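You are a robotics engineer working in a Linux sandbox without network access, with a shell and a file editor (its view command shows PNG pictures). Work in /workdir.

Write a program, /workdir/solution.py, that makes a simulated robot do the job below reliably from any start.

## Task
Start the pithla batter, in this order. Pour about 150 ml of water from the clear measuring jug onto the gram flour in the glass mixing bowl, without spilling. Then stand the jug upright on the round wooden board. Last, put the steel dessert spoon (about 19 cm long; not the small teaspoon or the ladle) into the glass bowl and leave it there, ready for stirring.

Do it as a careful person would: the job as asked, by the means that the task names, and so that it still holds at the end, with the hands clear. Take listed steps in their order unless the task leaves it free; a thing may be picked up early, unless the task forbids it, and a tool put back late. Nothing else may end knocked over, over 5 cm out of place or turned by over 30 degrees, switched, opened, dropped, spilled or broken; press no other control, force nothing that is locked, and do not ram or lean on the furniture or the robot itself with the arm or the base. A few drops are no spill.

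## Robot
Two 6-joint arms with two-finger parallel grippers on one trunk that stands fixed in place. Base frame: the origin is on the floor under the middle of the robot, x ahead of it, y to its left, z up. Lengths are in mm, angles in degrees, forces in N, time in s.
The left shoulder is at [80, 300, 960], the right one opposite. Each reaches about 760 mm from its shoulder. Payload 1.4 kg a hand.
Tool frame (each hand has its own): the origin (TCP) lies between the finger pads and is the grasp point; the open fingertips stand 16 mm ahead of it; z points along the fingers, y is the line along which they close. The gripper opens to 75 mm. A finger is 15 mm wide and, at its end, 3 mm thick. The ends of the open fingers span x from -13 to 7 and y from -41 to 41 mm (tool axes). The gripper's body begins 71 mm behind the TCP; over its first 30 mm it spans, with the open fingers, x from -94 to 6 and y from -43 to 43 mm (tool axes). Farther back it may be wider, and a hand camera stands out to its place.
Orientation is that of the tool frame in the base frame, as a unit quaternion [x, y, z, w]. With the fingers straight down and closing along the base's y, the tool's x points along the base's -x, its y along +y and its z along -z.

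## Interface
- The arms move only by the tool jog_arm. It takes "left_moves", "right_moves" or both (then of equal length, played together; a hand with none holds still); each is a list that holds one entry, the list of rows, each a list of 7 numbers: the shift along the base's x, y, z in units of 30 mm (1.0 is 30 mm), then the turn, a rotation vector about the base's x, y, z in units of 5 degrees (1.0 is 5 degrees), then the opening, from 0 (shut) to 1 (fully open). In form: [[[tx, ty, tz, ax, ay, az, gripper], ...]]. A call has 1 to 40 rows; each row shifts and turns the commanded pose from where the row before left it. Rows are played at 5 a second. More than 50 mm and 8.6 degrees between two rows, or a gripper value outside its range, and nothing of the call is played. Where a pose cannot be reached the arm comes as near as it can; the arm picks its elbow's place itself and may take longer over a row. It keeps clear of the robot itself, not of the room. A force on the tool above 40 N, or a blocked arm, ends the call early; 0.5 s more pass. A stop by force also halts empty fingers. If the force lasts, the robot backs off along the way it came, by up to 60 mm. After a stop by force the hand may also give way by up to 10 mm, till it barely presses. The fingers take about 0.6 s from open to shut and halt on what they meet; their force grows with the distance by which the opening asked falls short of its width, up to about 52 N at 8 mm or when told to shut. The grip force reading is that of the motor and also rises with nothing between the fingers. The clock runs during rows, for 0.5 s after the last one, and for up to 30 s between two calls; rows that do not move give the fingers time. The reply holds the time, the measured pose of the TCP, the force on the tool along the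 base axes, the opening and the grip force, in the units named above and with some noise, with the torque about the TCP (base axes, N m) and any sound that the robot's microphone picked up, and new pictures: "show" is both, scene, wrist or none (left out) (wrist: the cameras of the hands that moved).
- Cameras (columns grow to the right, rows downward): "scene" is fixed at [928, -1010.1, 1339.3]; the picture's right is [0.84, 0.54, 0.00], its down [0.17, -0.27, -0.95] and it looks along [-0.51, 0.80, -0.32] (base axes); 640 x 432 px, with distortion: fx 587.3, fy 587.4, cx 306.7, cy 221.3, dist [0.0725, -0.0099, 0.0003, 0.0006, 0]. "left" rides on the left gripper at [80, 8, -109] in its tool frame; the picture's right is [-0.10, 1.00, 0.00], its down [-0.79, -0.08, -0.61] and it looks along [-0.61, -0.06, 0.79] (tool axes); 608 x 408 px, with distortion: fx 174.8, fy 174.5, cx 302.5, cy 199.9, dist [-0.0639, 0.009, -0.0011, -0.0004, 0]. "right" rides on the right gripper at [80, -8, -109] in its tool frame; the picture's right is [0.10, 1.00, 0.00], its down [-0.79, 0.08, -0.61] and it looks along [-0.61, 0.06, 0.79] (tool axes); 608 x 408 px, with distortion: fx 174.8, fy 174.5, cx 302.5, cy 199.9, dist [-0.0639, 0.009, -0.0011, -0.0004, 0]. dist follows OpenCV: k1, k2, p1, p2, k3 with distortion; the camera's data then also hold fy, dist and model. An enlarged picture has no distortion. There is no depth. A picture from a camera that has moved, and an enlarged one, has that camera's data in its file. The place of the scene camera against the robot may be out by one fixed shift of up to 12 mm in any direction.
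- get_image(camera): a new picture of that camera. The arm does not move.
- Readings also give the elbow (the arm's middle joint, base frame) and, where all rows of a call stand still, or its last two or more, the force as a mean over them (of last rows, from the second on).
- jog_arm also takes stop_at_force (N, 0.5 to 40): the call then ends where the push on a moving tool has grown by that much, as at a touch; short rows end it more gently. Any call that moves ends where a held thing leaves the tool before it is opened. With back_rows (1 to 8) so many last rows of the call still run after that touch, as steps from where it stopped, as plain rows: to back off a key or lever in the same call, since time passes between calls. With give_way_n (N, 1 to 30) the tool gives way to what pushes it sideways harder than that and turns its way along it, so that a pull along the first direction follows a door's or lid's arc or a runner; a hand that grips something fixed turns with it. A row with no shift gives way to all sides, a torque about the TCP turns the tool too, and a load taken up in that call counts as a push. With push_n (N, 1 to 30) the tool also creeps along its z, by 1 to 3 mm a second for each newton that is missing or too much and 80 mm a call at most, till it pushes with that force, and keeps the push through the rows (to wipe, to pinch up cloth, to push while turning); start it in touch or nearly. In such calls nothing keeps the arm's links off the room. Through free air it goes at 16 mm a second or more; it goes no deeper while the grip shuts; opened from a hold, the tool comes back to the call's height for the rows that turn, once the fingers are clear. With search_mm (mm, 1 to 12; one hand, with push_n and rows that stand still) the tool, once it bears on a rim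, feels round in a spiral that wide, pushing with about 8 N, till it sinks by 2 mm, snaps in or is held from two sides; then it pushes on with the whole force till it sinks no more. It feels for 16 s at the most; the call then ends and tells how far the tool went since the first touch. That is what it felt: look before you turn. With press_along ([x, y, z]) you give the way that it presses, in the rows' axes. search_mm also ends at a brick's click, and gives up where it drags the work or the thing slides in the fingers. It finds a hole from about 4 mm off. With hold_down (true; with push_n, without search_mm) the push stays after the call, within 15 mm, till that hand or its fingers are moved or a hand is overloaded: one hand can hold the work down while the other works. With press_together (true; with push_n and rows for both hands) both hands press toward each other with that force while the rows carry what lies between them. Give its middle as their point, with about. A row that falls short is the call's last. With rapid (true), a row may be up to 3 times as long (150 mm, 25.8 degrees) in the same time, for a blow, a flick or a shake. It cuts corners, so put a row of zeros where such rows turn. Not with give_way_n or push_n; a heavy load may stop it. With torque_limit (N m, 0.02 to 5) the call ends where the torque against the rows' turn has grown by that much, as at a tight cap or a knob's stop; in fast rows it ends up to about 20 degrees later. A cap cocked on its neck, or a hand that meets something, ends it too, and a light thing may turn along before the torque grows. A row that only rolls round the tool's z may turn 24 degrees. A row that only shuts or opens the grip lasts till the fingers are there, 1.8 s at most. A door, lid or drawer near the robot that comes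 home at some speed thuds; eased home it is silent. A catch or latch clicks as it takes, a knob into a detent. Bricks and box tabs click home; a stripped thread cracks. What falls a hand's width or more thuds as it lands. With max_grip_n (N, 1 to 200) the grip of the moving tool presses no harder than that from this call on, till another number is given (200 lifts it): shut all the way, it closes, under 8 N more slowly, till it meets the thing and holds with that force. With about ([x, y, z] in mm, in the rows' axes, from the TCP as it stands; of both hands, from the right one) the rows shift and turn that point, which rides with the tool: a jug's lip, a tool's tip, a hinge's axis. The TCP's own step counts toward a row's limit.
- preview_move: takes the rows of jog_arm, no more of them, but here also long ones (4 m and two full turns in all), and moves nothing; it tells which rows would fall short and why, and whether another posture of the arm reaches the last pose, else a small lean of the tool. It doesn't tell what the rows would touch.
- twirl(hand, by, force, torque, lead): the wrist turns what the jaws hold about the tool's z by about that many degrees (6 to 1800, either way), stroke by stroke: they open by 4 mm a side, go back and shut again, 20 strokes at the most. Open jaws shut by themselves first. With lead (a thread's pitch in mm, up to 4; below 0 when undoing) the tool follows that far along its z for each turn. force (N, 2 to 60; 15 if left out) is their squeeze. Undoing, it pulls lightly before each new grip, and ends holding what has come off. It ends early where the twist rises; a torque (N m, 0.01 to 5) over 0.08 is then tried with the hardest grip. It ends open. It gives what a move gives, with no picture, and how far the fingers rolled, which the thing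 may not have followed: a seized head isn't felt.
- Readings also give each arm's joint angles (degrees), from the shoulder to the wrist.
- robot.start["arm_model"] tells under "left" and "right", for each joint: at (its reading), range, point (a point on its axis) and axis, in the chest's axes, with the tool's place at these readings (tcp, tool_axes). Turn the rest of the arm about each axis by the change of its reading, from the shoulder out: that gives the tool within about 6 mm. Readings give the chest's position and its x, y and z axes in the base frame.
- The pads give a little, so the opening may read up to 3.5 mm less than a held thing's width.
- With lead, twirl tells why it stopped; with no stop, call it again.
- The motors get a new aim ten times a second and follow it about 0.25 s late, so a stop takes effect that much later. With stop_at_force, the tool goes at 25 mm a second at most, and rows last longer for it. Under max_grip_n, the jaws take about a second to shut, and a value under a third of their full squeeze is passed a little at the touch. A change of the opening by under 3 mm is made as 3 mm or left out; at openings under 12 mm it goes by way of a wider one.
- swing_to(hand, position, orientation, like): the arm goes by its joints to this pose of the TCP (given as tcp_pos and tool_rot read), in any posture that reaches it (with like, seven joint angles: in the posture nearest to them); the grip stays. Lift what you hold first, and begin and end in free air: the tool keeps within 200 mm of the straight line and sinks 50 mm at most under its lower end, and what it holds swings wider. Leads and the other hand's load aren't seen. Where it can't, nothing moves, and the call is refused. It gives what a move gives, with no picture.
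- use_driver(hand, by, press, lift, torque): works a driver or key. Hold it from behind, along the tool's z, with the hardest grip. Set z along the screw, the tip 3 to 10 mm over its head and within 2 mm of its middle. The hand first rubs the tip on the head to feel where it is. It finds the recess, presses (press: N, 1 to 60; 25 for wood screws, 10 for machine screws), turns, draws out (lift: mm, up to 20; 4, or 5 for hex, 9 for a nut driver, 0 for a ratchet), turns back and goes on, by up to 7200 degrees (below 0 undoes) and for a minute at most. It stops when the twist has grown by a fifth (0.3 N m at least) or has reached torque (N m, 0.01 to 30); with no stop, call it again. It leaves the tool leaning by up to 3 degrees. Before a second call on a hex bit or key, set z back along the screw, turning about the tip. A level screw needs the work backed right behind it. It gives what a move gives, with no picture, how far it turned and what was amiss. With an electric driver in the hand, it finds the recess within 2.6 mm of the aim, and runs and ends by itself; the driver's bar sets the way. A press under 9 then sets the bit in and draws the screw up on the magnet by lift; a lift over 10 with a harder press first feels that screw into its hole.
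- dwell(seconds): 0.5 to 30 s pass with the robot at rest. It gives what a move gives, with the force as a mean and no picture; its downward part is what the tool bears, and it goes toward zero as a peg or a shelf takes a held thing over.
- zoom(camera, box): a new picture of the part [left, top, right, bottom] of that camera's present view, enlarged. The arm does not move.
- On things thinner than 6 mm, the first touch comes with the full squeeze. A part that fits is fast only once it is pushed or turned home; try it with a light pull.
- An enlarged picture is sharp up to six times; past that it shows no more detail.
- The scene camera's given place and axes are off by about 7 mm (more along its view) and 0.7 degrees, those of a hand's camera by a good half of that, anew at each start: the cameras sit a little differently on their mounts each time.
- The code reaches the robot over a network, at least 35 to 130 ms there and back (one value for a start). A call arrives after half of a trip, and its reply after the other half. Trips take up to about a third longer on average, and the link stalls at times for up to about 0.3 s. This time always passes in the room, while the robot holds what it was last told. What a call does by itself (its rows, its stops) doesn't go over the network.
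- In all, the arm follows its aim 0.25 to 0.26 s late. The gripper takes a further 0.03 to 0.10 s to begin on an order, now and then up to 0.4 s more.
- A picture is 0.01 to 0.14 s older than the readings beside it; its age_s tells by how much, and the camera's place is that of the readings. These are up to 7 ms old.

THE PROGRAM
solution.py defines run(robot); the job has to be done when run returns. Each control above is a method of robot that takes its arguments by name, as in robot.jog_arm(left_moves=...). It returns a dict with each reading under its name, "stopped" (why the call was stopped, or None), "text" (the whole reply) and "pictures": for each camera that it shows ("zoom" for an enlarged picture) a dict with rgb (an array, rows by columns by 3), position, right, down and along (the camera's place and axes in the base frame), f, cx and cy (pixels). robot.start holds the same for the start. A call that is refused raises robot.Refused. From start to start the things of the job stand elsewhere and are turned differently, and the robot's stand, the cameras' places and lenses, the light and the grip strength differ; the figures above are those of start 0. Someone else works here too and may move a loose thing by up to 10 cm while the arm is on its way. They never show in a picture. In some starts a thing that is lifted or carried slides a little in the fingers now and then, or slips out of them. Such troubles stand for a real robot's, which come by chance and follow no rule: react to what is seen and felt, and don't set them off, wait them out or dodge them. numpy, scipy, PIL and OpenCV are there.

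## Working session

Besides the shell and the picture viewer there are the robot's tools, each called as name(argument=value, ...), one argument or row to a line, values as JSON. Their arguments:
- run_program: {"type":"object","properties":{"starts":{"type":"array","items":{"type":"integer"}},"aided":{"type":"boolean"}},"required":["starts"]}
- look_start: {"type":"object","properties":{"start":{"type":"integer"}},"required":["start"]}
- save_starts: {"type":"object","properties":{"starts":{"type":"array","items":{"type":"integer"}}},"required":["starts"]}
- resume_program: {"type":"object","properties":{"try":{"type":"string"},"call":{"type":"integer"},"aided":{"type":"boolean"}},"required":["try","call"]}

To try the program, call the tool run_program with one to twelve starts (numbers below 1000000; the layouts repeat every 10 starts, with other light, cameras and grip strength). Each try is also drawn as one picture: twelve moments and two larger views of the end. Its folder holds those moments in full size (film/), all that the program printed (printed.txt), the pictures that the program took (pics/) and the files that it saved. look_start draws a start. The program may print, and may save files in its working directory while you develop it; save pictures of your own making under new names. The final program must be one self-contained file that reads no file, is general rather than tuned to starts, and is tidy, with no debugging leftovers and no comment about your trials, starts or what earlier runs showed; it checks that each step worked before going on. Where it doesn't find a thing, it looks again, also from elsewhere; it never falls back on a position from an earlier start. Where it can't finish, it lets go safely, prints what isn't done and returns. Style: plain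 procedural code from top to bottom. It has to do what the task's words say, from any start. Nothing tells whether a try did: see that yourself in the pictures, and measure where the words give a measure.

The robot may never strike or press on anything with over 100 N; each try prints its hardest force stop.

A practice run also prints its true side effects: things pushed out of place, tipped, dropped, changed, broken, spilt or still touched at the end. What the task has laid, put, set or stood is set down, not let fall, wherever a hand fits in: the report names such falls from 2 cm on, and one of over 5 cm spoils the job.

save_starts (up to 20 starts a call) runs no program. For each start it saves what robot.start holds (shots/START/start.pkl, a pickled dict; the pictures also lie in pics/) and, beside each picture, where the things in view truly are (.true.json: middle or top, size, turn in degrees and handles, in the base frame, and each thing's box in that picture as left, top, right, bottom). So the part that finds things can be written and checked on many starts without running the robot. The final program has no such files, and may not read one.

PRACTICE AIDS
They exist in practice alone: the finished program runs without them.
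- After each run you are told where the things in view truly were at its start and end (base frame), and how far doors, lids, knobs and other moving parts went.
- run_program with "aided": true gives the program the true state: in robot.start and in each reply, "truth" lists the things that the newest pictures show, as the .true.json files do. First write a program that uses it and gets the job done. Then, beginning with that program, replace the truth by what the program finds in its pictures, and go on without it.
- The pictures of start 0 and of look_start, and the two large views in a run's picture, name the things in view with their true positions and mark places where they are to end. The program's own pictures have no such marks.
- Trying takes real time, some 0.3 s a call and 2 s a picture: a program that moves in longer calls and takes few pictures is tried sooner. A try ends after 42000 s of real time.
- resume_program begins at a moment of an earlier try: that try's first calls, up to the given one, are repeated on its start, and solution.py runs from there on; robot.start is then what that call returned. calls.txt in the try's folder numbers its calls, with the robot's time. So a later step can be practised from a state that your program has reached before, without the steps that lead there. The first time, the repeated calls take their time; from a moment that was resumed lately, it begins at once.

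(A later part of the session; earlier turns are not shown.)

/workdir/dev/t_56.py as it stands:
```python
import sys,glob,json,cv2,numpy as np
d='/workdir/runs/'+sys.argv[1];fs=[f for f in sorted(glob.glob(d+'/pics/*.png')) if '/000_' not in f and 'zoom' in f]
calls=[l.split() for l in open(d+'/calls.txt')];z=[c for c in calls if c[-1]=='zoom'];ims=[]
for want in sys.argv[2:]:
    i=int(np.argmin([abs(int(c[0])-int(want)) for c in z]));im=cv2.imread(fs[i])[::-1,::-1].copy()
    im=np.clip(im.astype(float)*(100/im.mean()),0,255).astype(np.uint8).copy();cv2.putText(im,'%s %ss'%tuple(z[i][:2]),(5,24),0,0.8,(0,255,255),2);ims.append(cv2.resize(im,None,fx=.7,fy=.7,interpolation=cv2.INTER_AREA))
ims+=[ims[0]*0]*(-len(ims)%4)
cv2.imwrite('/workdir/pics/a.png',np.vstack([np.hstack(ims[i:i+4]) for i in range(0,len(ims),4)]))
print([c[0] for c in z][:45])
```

run_program(
  starts=[60,61,62,63,64,65,66,67,78,69,71,72],
)

```text
start 60: the program ran to its end; ended at 275 s after 255 calls; force stops 0; side effects: none; picture: runs/027_start60/film.png
truly, at the start (base frame, mm): measuring jug middle [533.0, -189.0, 922.0], turned 88.0 degrees; glass mixing bowl middle [466.0, 46.0, 890.0], turned 10.0 degrees; round rolling board middle [512.0, -496.0, 861.0], turned 132.0 degrees; spoon middle [522.0, 350.0, 859.0], turned 158.0 degrees; spice box lid middle [745.0, 403.0, 857.0], turned -90.0 degrees; big burner knob middle [656.0, -440.0, 906.0], turned to 0.0 degrees (shut 0.0, open 170.0); kitchen scale tare button middle [682.0, 594.0, 869.0], slid to -0.0 (shut 0.0, open 2.0); chopped onion bowl middle [800.0, 193.0, 868.0], turned -90.0 degrees; pot cupboard drawer middle [670.0, -140.0, 726.0], slid to 0.0 (shut 0.0, open 575.0); top brown cabinet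 drawer middle [671.0, 600.0, 728.0], slid to 0.0 (shut 0.0, open 575.0); chopped green chilli bowl middle [795.0, 98.0, 868.0], turned -90.0 degrees
truly, at the end (base frame, mm): measuring jug middle [497.0, -503.0, 944.0], turned -121.0 degrees; glass mixing bowl middle [466.0, 46.0, 890.0], turned 10.0 degrees; round rolling board middle [512.0, -496.0, 861.0], turned 132.0 degrees; spoon middle [499.0, 36.0, 907.0], turned 148.0 degrees
truly, parts that move: big burner knob turns from 0 (shut) to 170 (open) degrees: 0 at the start, 0 to 0 on the way, 0 at the end; kitchen scale tare button slides from 0 (shut) to 2 (open) mm: -0 at the start, -0 to -0 on the way, -0 at the end; pot cupboard drawer slides from 0 (shut) to 575 (open) mm: 0 at the start, 0 to 0 on the way, 0 at the end; top brown cabinet drawer slides from 0 (shut) to 575 (open) mm: 0 at the start, 0 to 0 on the way, 0 at the end; small burner knob turns from 0 (shut) to 170 (open) degrees: 0 at the start, 0 to 0 on the way, 0 at the end; second brown cabinet drawer slides from 0 (shut) to 575 (open) mm: 0 at the start, 0 to 0 on the way, 0 at the end
Mishap: the spoon was not where it was expected.
Done: 160 ml are poured, the jug stands on the board and the spoon is in the bowl.

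start 61: the program ran to its end; ended at 262 s after 239 calls; force stops 0; side effects: none; picture: runs/027_start61/film.png
truly, at the start (base frame, mm): measuring jug middle [582.0, -15.0, 922.0], turned -77.0 degrees; glass mixing bowl middle [570.0, 201.0, 890.0], turned -8.0 degrees; round rolling board middle [602.0, -325.0, 861.0], turned -130.0 degrees; spoon middle [586.0, 401.0, 859.0], turned -46.0 degrees; teaspoon middle [775.0, 315.0, 857.0], turned 88.0 degrees; big burner knob middle [756.0, -440.0, 906.0], turned to 0.0 degrees (shut 0.0, open 170.0); pot cupboard drawer middle [770.0, -140.0, 726.0], slid to 0.0 (shut 0.0, open 575.0); spice box lid middle [792.0, 510.0, 857.0], turned -90.0 degrees; ladle middle [747.0, 100.0, 894.0], turned -86.0 degrees
truly, at the end (base frame, mm): measuring jug middle [589.0, -329.0, 944.0], turned -170.0 degrees; glass mixing bowl middle [570.0, 201.0, 890.0], turned -7.0 degrees; round rolling board middle [602.0, -325.0, 861.0], turned -130.0 degrees; spoon middle [563.0, 234.0, 907.0], turned -89.0 degrees
truly, parts that move: big burner knob turns from 0 (shut) to 170 (open) degrees: 0 at the start, 0 to 0 on the way, 0 at the end; pot cupboard drawer slides from 0 (shut) to 575 (open) mm: 0 at the start, 0 to 0 on the way, 0 at the end; kitchen scale tare button slides from 0 (shut) to 2 (open) mm: -0 at the start, -0 to -0 on the way, -0 at the end; top brown cabinet drawer slides from 0 (shut) to 575 (open) mm: 0 at the start, 0 to 0 on the way, 0 at the end; second brown cabinet drawer slides from 0 (shut) to 575 (open) mm: 0 at the start, 0 to 0 on the way, 0 at the end
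Done: 144 ml are poured, the jug stands on the board and the spoon is in the bowl.

start 62: the program ran to its end; ended at 306 s after 284 calls; force stops 0; side effects: none; picture: runs/027_start62/film.png
truly, at the start (base frame, mm): measuring jug middle [488.0, -65.0, 922.0], turned 32.0 degrees; glass mixing bowl middle [494.0, 151.0, 890.0], turned 94.0 degrees; round rolling board middle [522.0, -372.0, 861.0], turned 122.0 degrees; spoon middle [494.0, 457.0, 859.0], turned -129.0 degrees; big burner knob middle [656.0, -440.0, 906.0], turned to 0.0 degrees (shut 0.0, open 170.0); pot cupboard drawer middle [670.0, -140.0, 726.0], slid to 0.0 (shut 0.0, open 575.0); teaspoon middle [685.0, 315.0, 857.0], turned 88.0 degrees; ladle middle [657.0, 100.0, 894.0], turned -86.0 degrees; spice box lid middle [702.0, 510.0, 857.0], turned -90.0 degrees
truly, at the end (base frame, mm): measuring jug middle [519.0, -386.0, 944.0], turned -95.0 degrees; glass mixing bowl middle [494.0, 151.0, 890.0], turned 94.0 degrees; round rolling board middle [522.0, -372.0, 861.0], turned 122.0 degrees; spoon middle [497.0, 116.0, 907.0], turned 102.0 degrees
truly, parts that move: big burner knob turns from 0 (shut) to 170 (open) degrees: 0 at the start, 0 to 0 on the way, 0 at the end; pot cupboard drawer slides from 0 (shut) to 575 (open) mm: 0 at the start, 0 to 0 on the way, 0 at the end; small burner knob turns from 0 (shut) to 170 (open) degrees: 0 at the start, 0 to 0 on the way, 0 at the end; kitchen scale tare button slides from 0 (shut) to 2 (open) mm: -0 at the start, -0 to -0 on the way, -0 at the end; top brown cabinet drawer slides from 0 (shut) to 575 (open) mm: 0 at the start, 0 to 0 on the way, 0 at the end; second brown cabinet drawer slides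 from 0 (shut) to 575 (open) mm: 0 at the start, 0 to 0 on the way, 0 at the end
Done: 140 ml are poured, the jug stands on the board and the spoon is in the bowl.

start 63: the program ran to its end; ended at 374 s after 347 calls; force stops 0; side effects: none; picture: runs/027_start63/film.png
truly, at the start (base frame, mm): measuring jug middle [458.0, 25.0, 922.0], turned 14.0 degrees; glass mixing bowl middle [481.0, 271.0, 890.0], turned 1.0 degrees; round rolling board middle [484.0, -246.0, 861.0], turned 82.0 degrees; spoon middle [476.0, 510.0, 859.0], turned 130.0 degrees; big burner knob middle [656.0, -390.0, 906.0], turned to 0.0 degrees (shut 0.0, open 170.0); teaspoon middle [677.0, 365.0, 857.0], turned 88.0 degrees; ladle middle [649.0, 150.0, 894.0], turned -86.0 degrees; chopped green chilli bowl middle [744.0, 255.0, 868.0], turned -90.0 degrees; chopped onion bowl middle [749.0, 350.0, 868.0], turned -90.0 degrees; pot cupboard drawer middle [670.0, -90.0, 726.0], slid to 0.0 (shut 0.0, open 575.0)
truly, at the end (base frame, mm): measuring jug middle [458.0, -223.0, 944.0], turned 154.0 degrees; glass mixing bowl middle [481.0, 271.0, 890.0], turned 1.0 degrees; round rolling board middle [484.0, -246.0, 861.0], turned 82.0 degrees; spoon middle [500.0, 243.0, 907.0], turned 119.0 degrees; big burner knob middle [656.0, -390.0, 906.0], turned to 0.0 degrees (shut 0.0, open 170.0)
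truly, parts that move: big burner knob turns from 0 (shut) to 170 (open) degrees: 0 at the start, 0 to 0 on the way, 0 at the end; pot cupboard drawer slides from 0 (shut) to 575 (open) mm: 0 at the start, 0 to 0 on the way, 0 at the end; kitchen scale tare button slides from 0 (shut) to 2 (open) mm: -0 at the start, -0 to -0 on the way, -0 at the end; top brown cabinet drawer slides from 0 (shut) to 575 (open) mm: 0 at the start, 0 to 0 on the way, 0 at the end; second brown cabinet drawer slides from 0 (shut) to 575 (open) mm: 0 at the start, 0 to 0 on the way, 0 at the end
Mishap: the spoon was not where it was expected.
Done: 156 ml are poured, the jug stands on the board and the spoon is in the bowl.

start 64: the program ran to its end; ended at 278 s after 248 calls; force stops 0; side effects: none; picture: runs/027_start64/film.png
truly, at the start (base frame, mm): measuring jug middle [436.0, -158.0, 922.0], turned -175.0 degrees; glass mixing bowl middle [455.0, 92.0, 890.0], turned 152.0 degrees; round rolling board middle [461.0, -502.0, 861.0], turned -175.0 degrees; spoon middle [407.0, 274.0, 859.0], turned -1.0 degrees; big burner knob middle [606.0, -440.0, 906.0], turned to 0.0 degrees (shut 0.0, open 170.0); teaspoon middle [678.0, 185.0, 857.0], turned 88.0 degrees; spice box lid middle [695.0, 380.0, 857.0], turned -90.0 degrees; pot cupboard drawer middle [620.0, -140.0, 726.0], slid to 0.0 (shut 0.0, open 575.0); ladle middle [650.0, -30.0, 894.0], turned -86.0 degrees; kitchen scale tare button middle [632.0, 571.0, 869.0], slid to -0.0 (shut 0.0, open 2.0); chopped onion bowl middle [750.0, 170.0, 868.0], turned -90.0 degrees; top brown cabinet drawer middle [621.0, 600.0, 728.0], slid to 0.0 (shut 0.0, open 575.0); chopped green chilli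 bowl middle [745.0, 75.0, 868.0], turned -90.0 degrees; big burner pan support middle [795.0, -440.0, 964.0], turned -90.0 degrees; steel kadai pan middle [795.0, -440.0, 1036.0], turned -65.0 degrees
truly, at the end (base frame, mm): measuring jug middle [447.0, -509.0, 944.0], turned -132.0 degrees; glass mixing bowl middle [455.0, 92.0, 890.0], turned 152.0 degrees; round rolling board middle [461.0, -502.0, 861.0], turned -175.0 degrees; spoon middle [424.0, 78.0, 907.0], turned 29.0 degrees; big burner knob middle [606.0, -440.0, 906.0], turned to 0.0 degrees (shut 0.0, open 170.0)
truly, parts that move: big burner knob turns from 0 (shut) to 170 (open) degrees: 0 at the start, 0 to 0 on the way, 0 at the end; pot cupboard drawer slides from 0 (shut) to 575 (open) mm: 0 at the start, 0 to 0 on the way, 0 at the end; kitchen scale tare button slides from 0 (shut) to 2 (open) mm: -0 at the start, -0 to -0 on the way, -0 at the end; top brown cabinet drawer slides from 0 (shut) to 575 (open) mm: 0 at the start, 0 to 0 on the way, 0 at the end; small burner knob turns from 0 (shut) to 170 (open) degrees: 0 at the start, 0 to 0 on the way, 0 at the end
Done: 145 ml are poured, the jug stands on the board and the spoon is in the bowl.

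start 65: the program ran to its end; ended at 128 s after 111 calls; force stops 0; side effects: water jug is still touched; picture: runs/027_start65/film.png
truly, at the start (base frame, mm): measuring jug middle [485.0, 5.0, 922.0], turned -15.0 degrees; glass mixing bowl middle [453.0, 234.0, 890.0], turned 97.0 degrees; round rolling board middle [503.0, -381.0, 861.0], turned -49.0 degrees; spoon middle [479.0, 517.0, 859.0], turned 81.0 degrees; teaspoon middle [678.0, 353.0, 857.0], turned 88.0 degrees; big burner knob middle [606.0, -440.0, 906.0], turned to 0.0 degrees (shut 0.0, open 170.0); top brown cabinet drawer middle [621.0, 600.0, 728.0], slid to 0.0 (shut 0.0, open 575.0); spice box lid middle [695.0, 548.0, 857.0], turned -90.0 degrees; chopped onion bowl middle [750.0, 338.0, 868.0], turned -90.0 degrees; pot cupboard drawer middle [620.0, -140.0, 726.0], slid to 0.0 (shut 0.0, open 575.0); chopped green chilli bowl middle [745.0, 243.0, 868.0], turned -90.0 degrees; kitchen scale tare button middle [632.0, 739.0, 869.0], slid to -0.0 (shut 0.0, open 2.0); second brown cabinet drawer middle [621.0, 600.0, 584.0], slid to 0.0 (shut 0.0, open 575.0); ladle middle [650.0, 138.0, 894.0], turned -86.0 degrees
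truly, at the end (base frame, mm): measuring jug middle [469.0, -2.0, 924.0], turned -60.0 degrees; glass mixing bowl middle [453.0, 234.0, 890.0], turned 97.0 degrees; round rolling board middle [503.0, -381.0, 861.0], turned -49.0 degrees; spoon middle [479.0, 517.0, 859.0], turned 81.0 degrees; ladle middle [650.0, 138.0, 894.0], turned -86.0 degrees; pot cupboard drawer middle [620.0, -140.0, 726.0], slid to 0.0 (shut 0.0, open 575.0); chopped coriander bowl middle [755.0, 148.0, 868.0], turned -90.0 degrees; big burner knob middle [606.0, -440.0, 906.0], turned to 0.0 degrees (shut 0.0, open 170.0); chopped green chilli bowl middle [745.0, 243.0, 868.0], turned -90.0 degrees
truly, parts that move: big burner knob turns from 0 (shut) to 170 (open) degrees: 0 at the start, 0 to 0 on the way, 0 at the end; top brown cabinet drawer slides from 0 (shut) to 575 (open) mm: 0 at the start, 0 to 0 on the way, 0 at the end; pot cupboard drawer slides from 0 (shut) to 575 (open) mm: 0 at the start, 0 to 0 on the way, 0 at the end; kitchen scale tare button slides from 0 (shut) to 2 (open) mm: -0 at the start, -0 to -0 on the way, -0 at the end; second brown cabinet drawer slides from 0 (shut) to 575 (open) mm: 0 at the start, 0 to 0 on the way, 0 at the end
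Mishap: the jug slipped out of the fingers.
Mishap: the jug slid down in the fingers.
Mishap: the left arm could not reach so far.
Mishap: the left arm could not reach so far.
Mishap: the left arm could not reach so far.
Mishap: the left arm could not reach so far.
Not done: 0 ml are poured; the jug was not seen on the board, and the spoon is not in the bowl.
Mishap: the left arm could not reach so far.
Mishap: the left arm could not reach so far.
Mishap: the left arm could not reach so far.

start 66: the program ran to its end; ended at 292 s after 254 calls; force stops 0; side effects: none; picture: runs/027_start66/film.png
truly, at the start (base frame, mm): measuring jug middle [601.0, -129.0, 922.0], turned -158.0 degrees; glass mixing bowl middle [570.0, 99.0, 890.0], turned -21.0 degrees; round rolling board middle [599.0, -405.0, 861.0], turned 146.0 degrees; spoon middle [606.0, 358.0, 859.0], turned -26.0 degrees; big burner knob middle [756.0, -340.0, 906.0], turned to 0.0 degrees (shut 0.0, open 170.0); teaspoon middle [828.0, 234.0, 857.0], turned 88.0 degrees
truly, at the end (base frame, mm): measuring jug middle [597.0, -418.0, 944.0], turned -110.0 degrees; glass mixing bowl middle [570.0, 99.0, 890.0], turned -21.0 degrees; round rolling board middle [599.0, -405.0, 861.0], turned 146.0 degrees; spoon middle [547.0, 75.0, 907.0], turned 49.0 degrees
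truly, parts that move: big burner knob turns from 0 (shut) to 170 (open) degrees: 0 at the start, 0 to 0 on the way, 0 at the end; pot cupboard drawer slides from 0 (shut) to 575 (open) mm: 0 at the start, 0 to 0 on the way, 0 at the end; small burner knob turns from 0 (shut) to 170 (open) degrees: 0 at the start, 0 to 0 on the way, 0 at the end; kitchen scale tare button slides from 0 (shut) to 2 (open) mm: -0 at the start, -0 to -0 on the way, -0 at the end; top brown cabinet drawer slides from 0 (shut) to 575 (open) mm: 0 at the start, 0 to 0 on the way, 0 at the end
Mishap: the spoon was not where it was expected.
Done: 142 ml are poured, the jug stands on the board and the spoon is in the bowl.

start 67: the simulator could not run this start; take another

start 78: the program ran to its end; ended at 202 s after 184 calls; force stops 0; side effects: none; picture: runs/027_start78/film.png
truly, at the start (base frame, mm): measuring jug middle [524.0, -254.0, 922.0], turned -8.0 degrees; glass mixing bowl middle [493.0, -66.0, 890.0], turned 4.0 degrees; round rolling board middle [550.0, -539.0, 861.0], turned -22.0 degrees; spoon middle [490.0, 102.0, 859.0], turned 24.0 degrees; kitchen scale tare button middle [682.0, 477.0, 869.0], slid to -0.0 (shut 0.0, open 2.0); spice box lid middle [745.0, 286.0, 857.0], turned -90.0 degrees; teaspoon middle [728.0, 91.0, 857.0], turned 88.0 degrees; big burner knob middle [656.0, -490.0, 906.0], turned to 0.0 degrees (shut 0.0, open 170.0); top brown cabinet drawer middle [671.0, 550.0, 728.0], slid to 0.0 (shut 0.0, open 575.0); pot cupboard drawer middle [670.0, -190.0, 726.0], slid to 0.0 (shut 0.0, open 575.0); ladle middle [700.0, -124.0, 894.0], turned -86.0 degrees; kitchen scale middle [765.0, 536.0, 859.0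], turned -87.0 degrees
truly, at the end (base frame, mm): measuring jug middle [554.0, -552.0, 944.0], turned -120.0 degrees; glass mixing bowl middle [493.0, -66.0, 890.0], turned 4.0 degrees; round rolling board middle [550.0, -539.0, 861.0], turned -22.0 degrees; spoon middle [459.0, -76.0, 904.0], turned 22.0 degrees
truly, parts that move: kitchen scale tare button slides from 0 (shut) to 2 (open) mm: -0 at the start, -0 to -0 on the way, -0 at the end; big burner knob turns from 0 (shut) to 170 (open) degrees: 0 at the start, 0 to 0 on the way, 0 at the end; top brown cabinet drawer slides from 0 (shut) to 575 (open) mm: 0 at the start, 0 to 0 on the way, 0 at the end; pot cupboard drawer slides from 0 (shut) to 575 (open) mm: 0 at the start, 0 to 0 on the way, 0 at the end; small burner knob turns from 0 (shut) to 170 (open) degrees: 0 at the start, 0 to 0 on the way, 0 at the end
Done: 151 ml are poured, the jug stands on the board and the spoon is in the bowl.

start 69: the program ran to its end; ended at 481 s after 382 calls; force stops 0; side effects: none; picture: runs/027_start69/film.png
truly, at the start (base frame, mm): measuring jug middle [444.0, -58.0, 922.0], turned 87.0 degrees; glass mixing bowl middle [456.0, 169.0, 890.0], turned -6.0 degrees; round rolling board middle [518.0, -317.0, 861.0], turned 119.0 degrees; spoon middle [447.0, 447.0, 859.0], turned -60.0 degrees; teaspoon middle [663.0, 315.0, 857.0], turned 88.0 degrees; big burner knob middle [656.0, -440.0, 906.0], turned to 0.0 degrees (shut 0.0, open 170.0); pot cupboard drawer middle [670.0, -140.0, 726.0], slid to 0.0 (shut 0.0, open 575.0); chopped onion bowl middle [735.0, 300.0, 868.0], turned -90.0 degrees; spice box lid middle [680.0, 510.0, 857.0], turned -90.0 degrees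; ladle middle [635.0, 100.0, 894.0], turned -86.0 degrees; chopped green chilli bowl middle [730.0, 205.0, 868.0], turned -90.0 degrees
truly, at the end (base frame, mm): measuring jug middle [476.0, -166.0, 934.0], turned 8.0 degrees; glass mixing bowl middle [456.0, 169.0, 890.0], turned -6.0 degrees; round rolling board middle [518.0, -318.0, 861.0], turned 119.0 degrees; spoon middle [447.0, 447.0, 859.0], turned -60.0 degrees
truly, parts that move: big burner knob turns from 0 (shut) to 170 (open) degrees: 0 at the start, 0 to 0 on the way, 0 at the end; pot cupboard drawer slides from 0 (shut) to 575 (open) mm: 0 at the start, 0 to 0 on the way, 0 at the end; small burner knob turns from 0 (shut) to 170 (open) degrees: 0 at the start, 0 to 0 on the way, 0 at the end; kitchen scale tare button slides from 0 (shut) to 2 (open) mm: -0 at the start, -0 to -0 on the way, -0 at the end
Mishap: the jug slipped out of the fingers.
Mishap: the jug was not where it was expected.
Mishap: the jug was not found.
Mishap: the jug was not found.
Mishap: the jug was not found.
Mishap: the jug was not found.
Not done: 0 ml are poured; the jug was not seen on the board, and the spoon is not in the bowl.

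start 71: the program ran to its end; ended at 314 s after 288 calls; force stops 0; side effects: none; picture: runs/027_start71/film.png
truly, at the start (base frame, mm): measuring jug middle [582.0, -15.0, 922.0], turned -77.0 degrees; glass mixing bowl middle [570.0, 201.0, 890.0], turned -8.0 degrees; round rolling board middle [602.0, -325.0, 861.0], turned -130.0 degrees; spoon middle [586.0, 401.0, 859.0], turned -46.0 degrees; teaspoon middle [775.0, 315.0, 857.0], turned 88.0 degrees; big burner knob middle [756.0, -440.0, 906.0], turned to 0.0 degrees (shut 0.0, open 170.0); pot cupboard drawer middle [770.0, -140.0, 726.0], slid to 0.0 (shut 0.0, open 575.0); ladle middle [747.0, 100.0, 894.0], turned -86.0 degrees
truly, at the end (base frame, mm): measuring jug middle [589.0, -326.0, 944.0], turned 178.0 degrees; glass mixing bowl middle [570.0, 201.0, 890.0], turned -8.0 degrees; round rolling board middle [602.0, -325.0, 861.0], turned -130.0 degrees; spoon middle [563.0, 237.0, 908.0], turned -97.0 degrees
truly, parts that move: big burner knob turns from 0 (shut) to 170 (open) degrees: 0 at the start, 0 to 0 on the way, 0 at the end; pot cupboard drawer slides from 0 (shut) to 575 (open) mm: 0 at the start, 0 to 0 on the way, 0 at the end; top brown cabinet drawer slides from 0 (shut) to 575 (open) mm: 0 at the start, 0 to 0 on the way, 0 at the end; kitchen scale tare button slides from 0 (shut) to 2 (open) mm: -0 at the start, -0 to -0 on the way, -0 at the end; second brown cabinet drawer slides from 0 (shut) to 575 (open) mm: 0 at the start, 0 to 0 on the way, 0 at the end
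Done: 152 ml are poured, the jug stands on the board and the spoon is in the bowl.

start 72: the program ran to its end; ended at 319 s after 294 calls; force stops 0; side effects: none; picture: runs/027_start72/film.png
truly, at the start (base frame, mm): measuring jug middle [488.0, -65.0, 922.0], turned 32.0 degrees; glass mixing bowl middle [494.0, 151.0, 890.0], turned 94.0 degrees; round rolling board middle [522.0, -372.0, 861.0], turned 122.0 degrees; spoon middle [494.0, 457.0, 859.0], turned -129.0 degrees; big burner knob middle [656.0, -440.0, 906.0], turned to 0.0 degrees (shut 0.0, open 170.0); pot cupboard drawer middle [670.0, -140.0, 726.0], slid to 0.0 (shut 0.0, open 575.0); teaspoon middle [685.0, 315.0, 857.0], turned 88.0 degrees; ladle middle [657.0, 100.0, 894.0], turned -86.0 degrees; spice box lid middle [702.0, 510.0, 857.0], turned -90.0 degrees
truly, at the end (base frame, mm): measuring jug middle [523.0, -387.0, 944.0], turned -110.0 degrees; glass mixing bowl middle [494.0, 151.0, 890.0], turned 94.0 degrees; round rolling board middle [522.0, -372.0, 861.0], turned 122.0 degrees; spoon middle [518.0, 129.0, 907.0], turned 134.0 degrees
truly, parts that move: big burner knob turns from 0 (shut) to 170 (open) degrees: 0 at the start, 0 to 0 on the way, 0 at the end; pot cupboard drawer slides from 0 (shut) to 575 (open) mm: 0 at the start, 0 to 0 on the way, 0 at the end; small burner knob turns from 0 (shut) to 170 (open) degrees: 0 at the start, 0 to 0 on the way, 0 at the end; kitchen scale tare button slides from 0 (shut) to 2 (open) mm: -0 at the start, -0 to -0 on the way, -0 at the end; top brown cabinet drawer slides from 0 (shut) to 575 (open) mm: 0 at the start, 0 to 0 on the way, 0 at the end; second brown cabinet drawer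 slides from 0 (shut) to 575 (open) mm: 0 at the start, 0 to 0 on the way, 0 at the end
Mishap: the spoon was not where it was expected.
Done: 158 ml are poured, the jug stands on the board and the spoon is in the bowl.
```

```bash
cd /workdir; cp solution.py dev/main_final1.py; ls runs | tail -13
```

```text
025_start59
025_start68
027_start60
027_start61
027_start62
027_start63
027_start64
027_start65
027_start66
027_start69
027_start71
027_start72
027_start78
```

```bash
cd /workdir/dev
python t_56.py 027_start65 23 34 38 50 56 62 70 76 82 90 100 111; cp ../pics/a.png ../pics/b.png; python t_56.py 027_start69 23 30 34 40 46 50 54 58 62 66 72 80; sed -n 95,111p ../runs/027_start65/calls.txt | tr '\n' ';'
```

```text
['8', '10', '12', '14', '16', '19', '23', '29', '31', '33', '45', '47', '49', '65', '67', '69', '71', '74', '78', '85', '90', '92', '94', '96', '99', '102', '111']
['8', '10', '12', '14', '16', '19', '23', '29', '31', '32', '33', '35', '45', '47', '49', '50', '51', '53', '56', '57', '58', '62', '63', '64', '68', '69', '70', '74', '75', '76', '80', '81', '82', '86', '90', '94', '98', '103', '105', '107', '108', '109', '111', '114', '115']
95 109.7 s jog_arm;96 110.0 s zoom;97 113.5 s jog_arm;98 114.3 s jog_arm;99 114.6 s zoom;100 116.7 s jog_arm;101 117.5 s jog_arm;102 117.8 s zoom;103 120.1 s jog_arm;104 120.9 s jog_arm;105 121.7 s jog_arm;106 122.5 s jog_arm;107 123.3 s jog_arm;108 125.2 s jog_arm;109 127.0 s jog_arm;110 127.8 s jog_arm;111 128.1 s zoom;
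```

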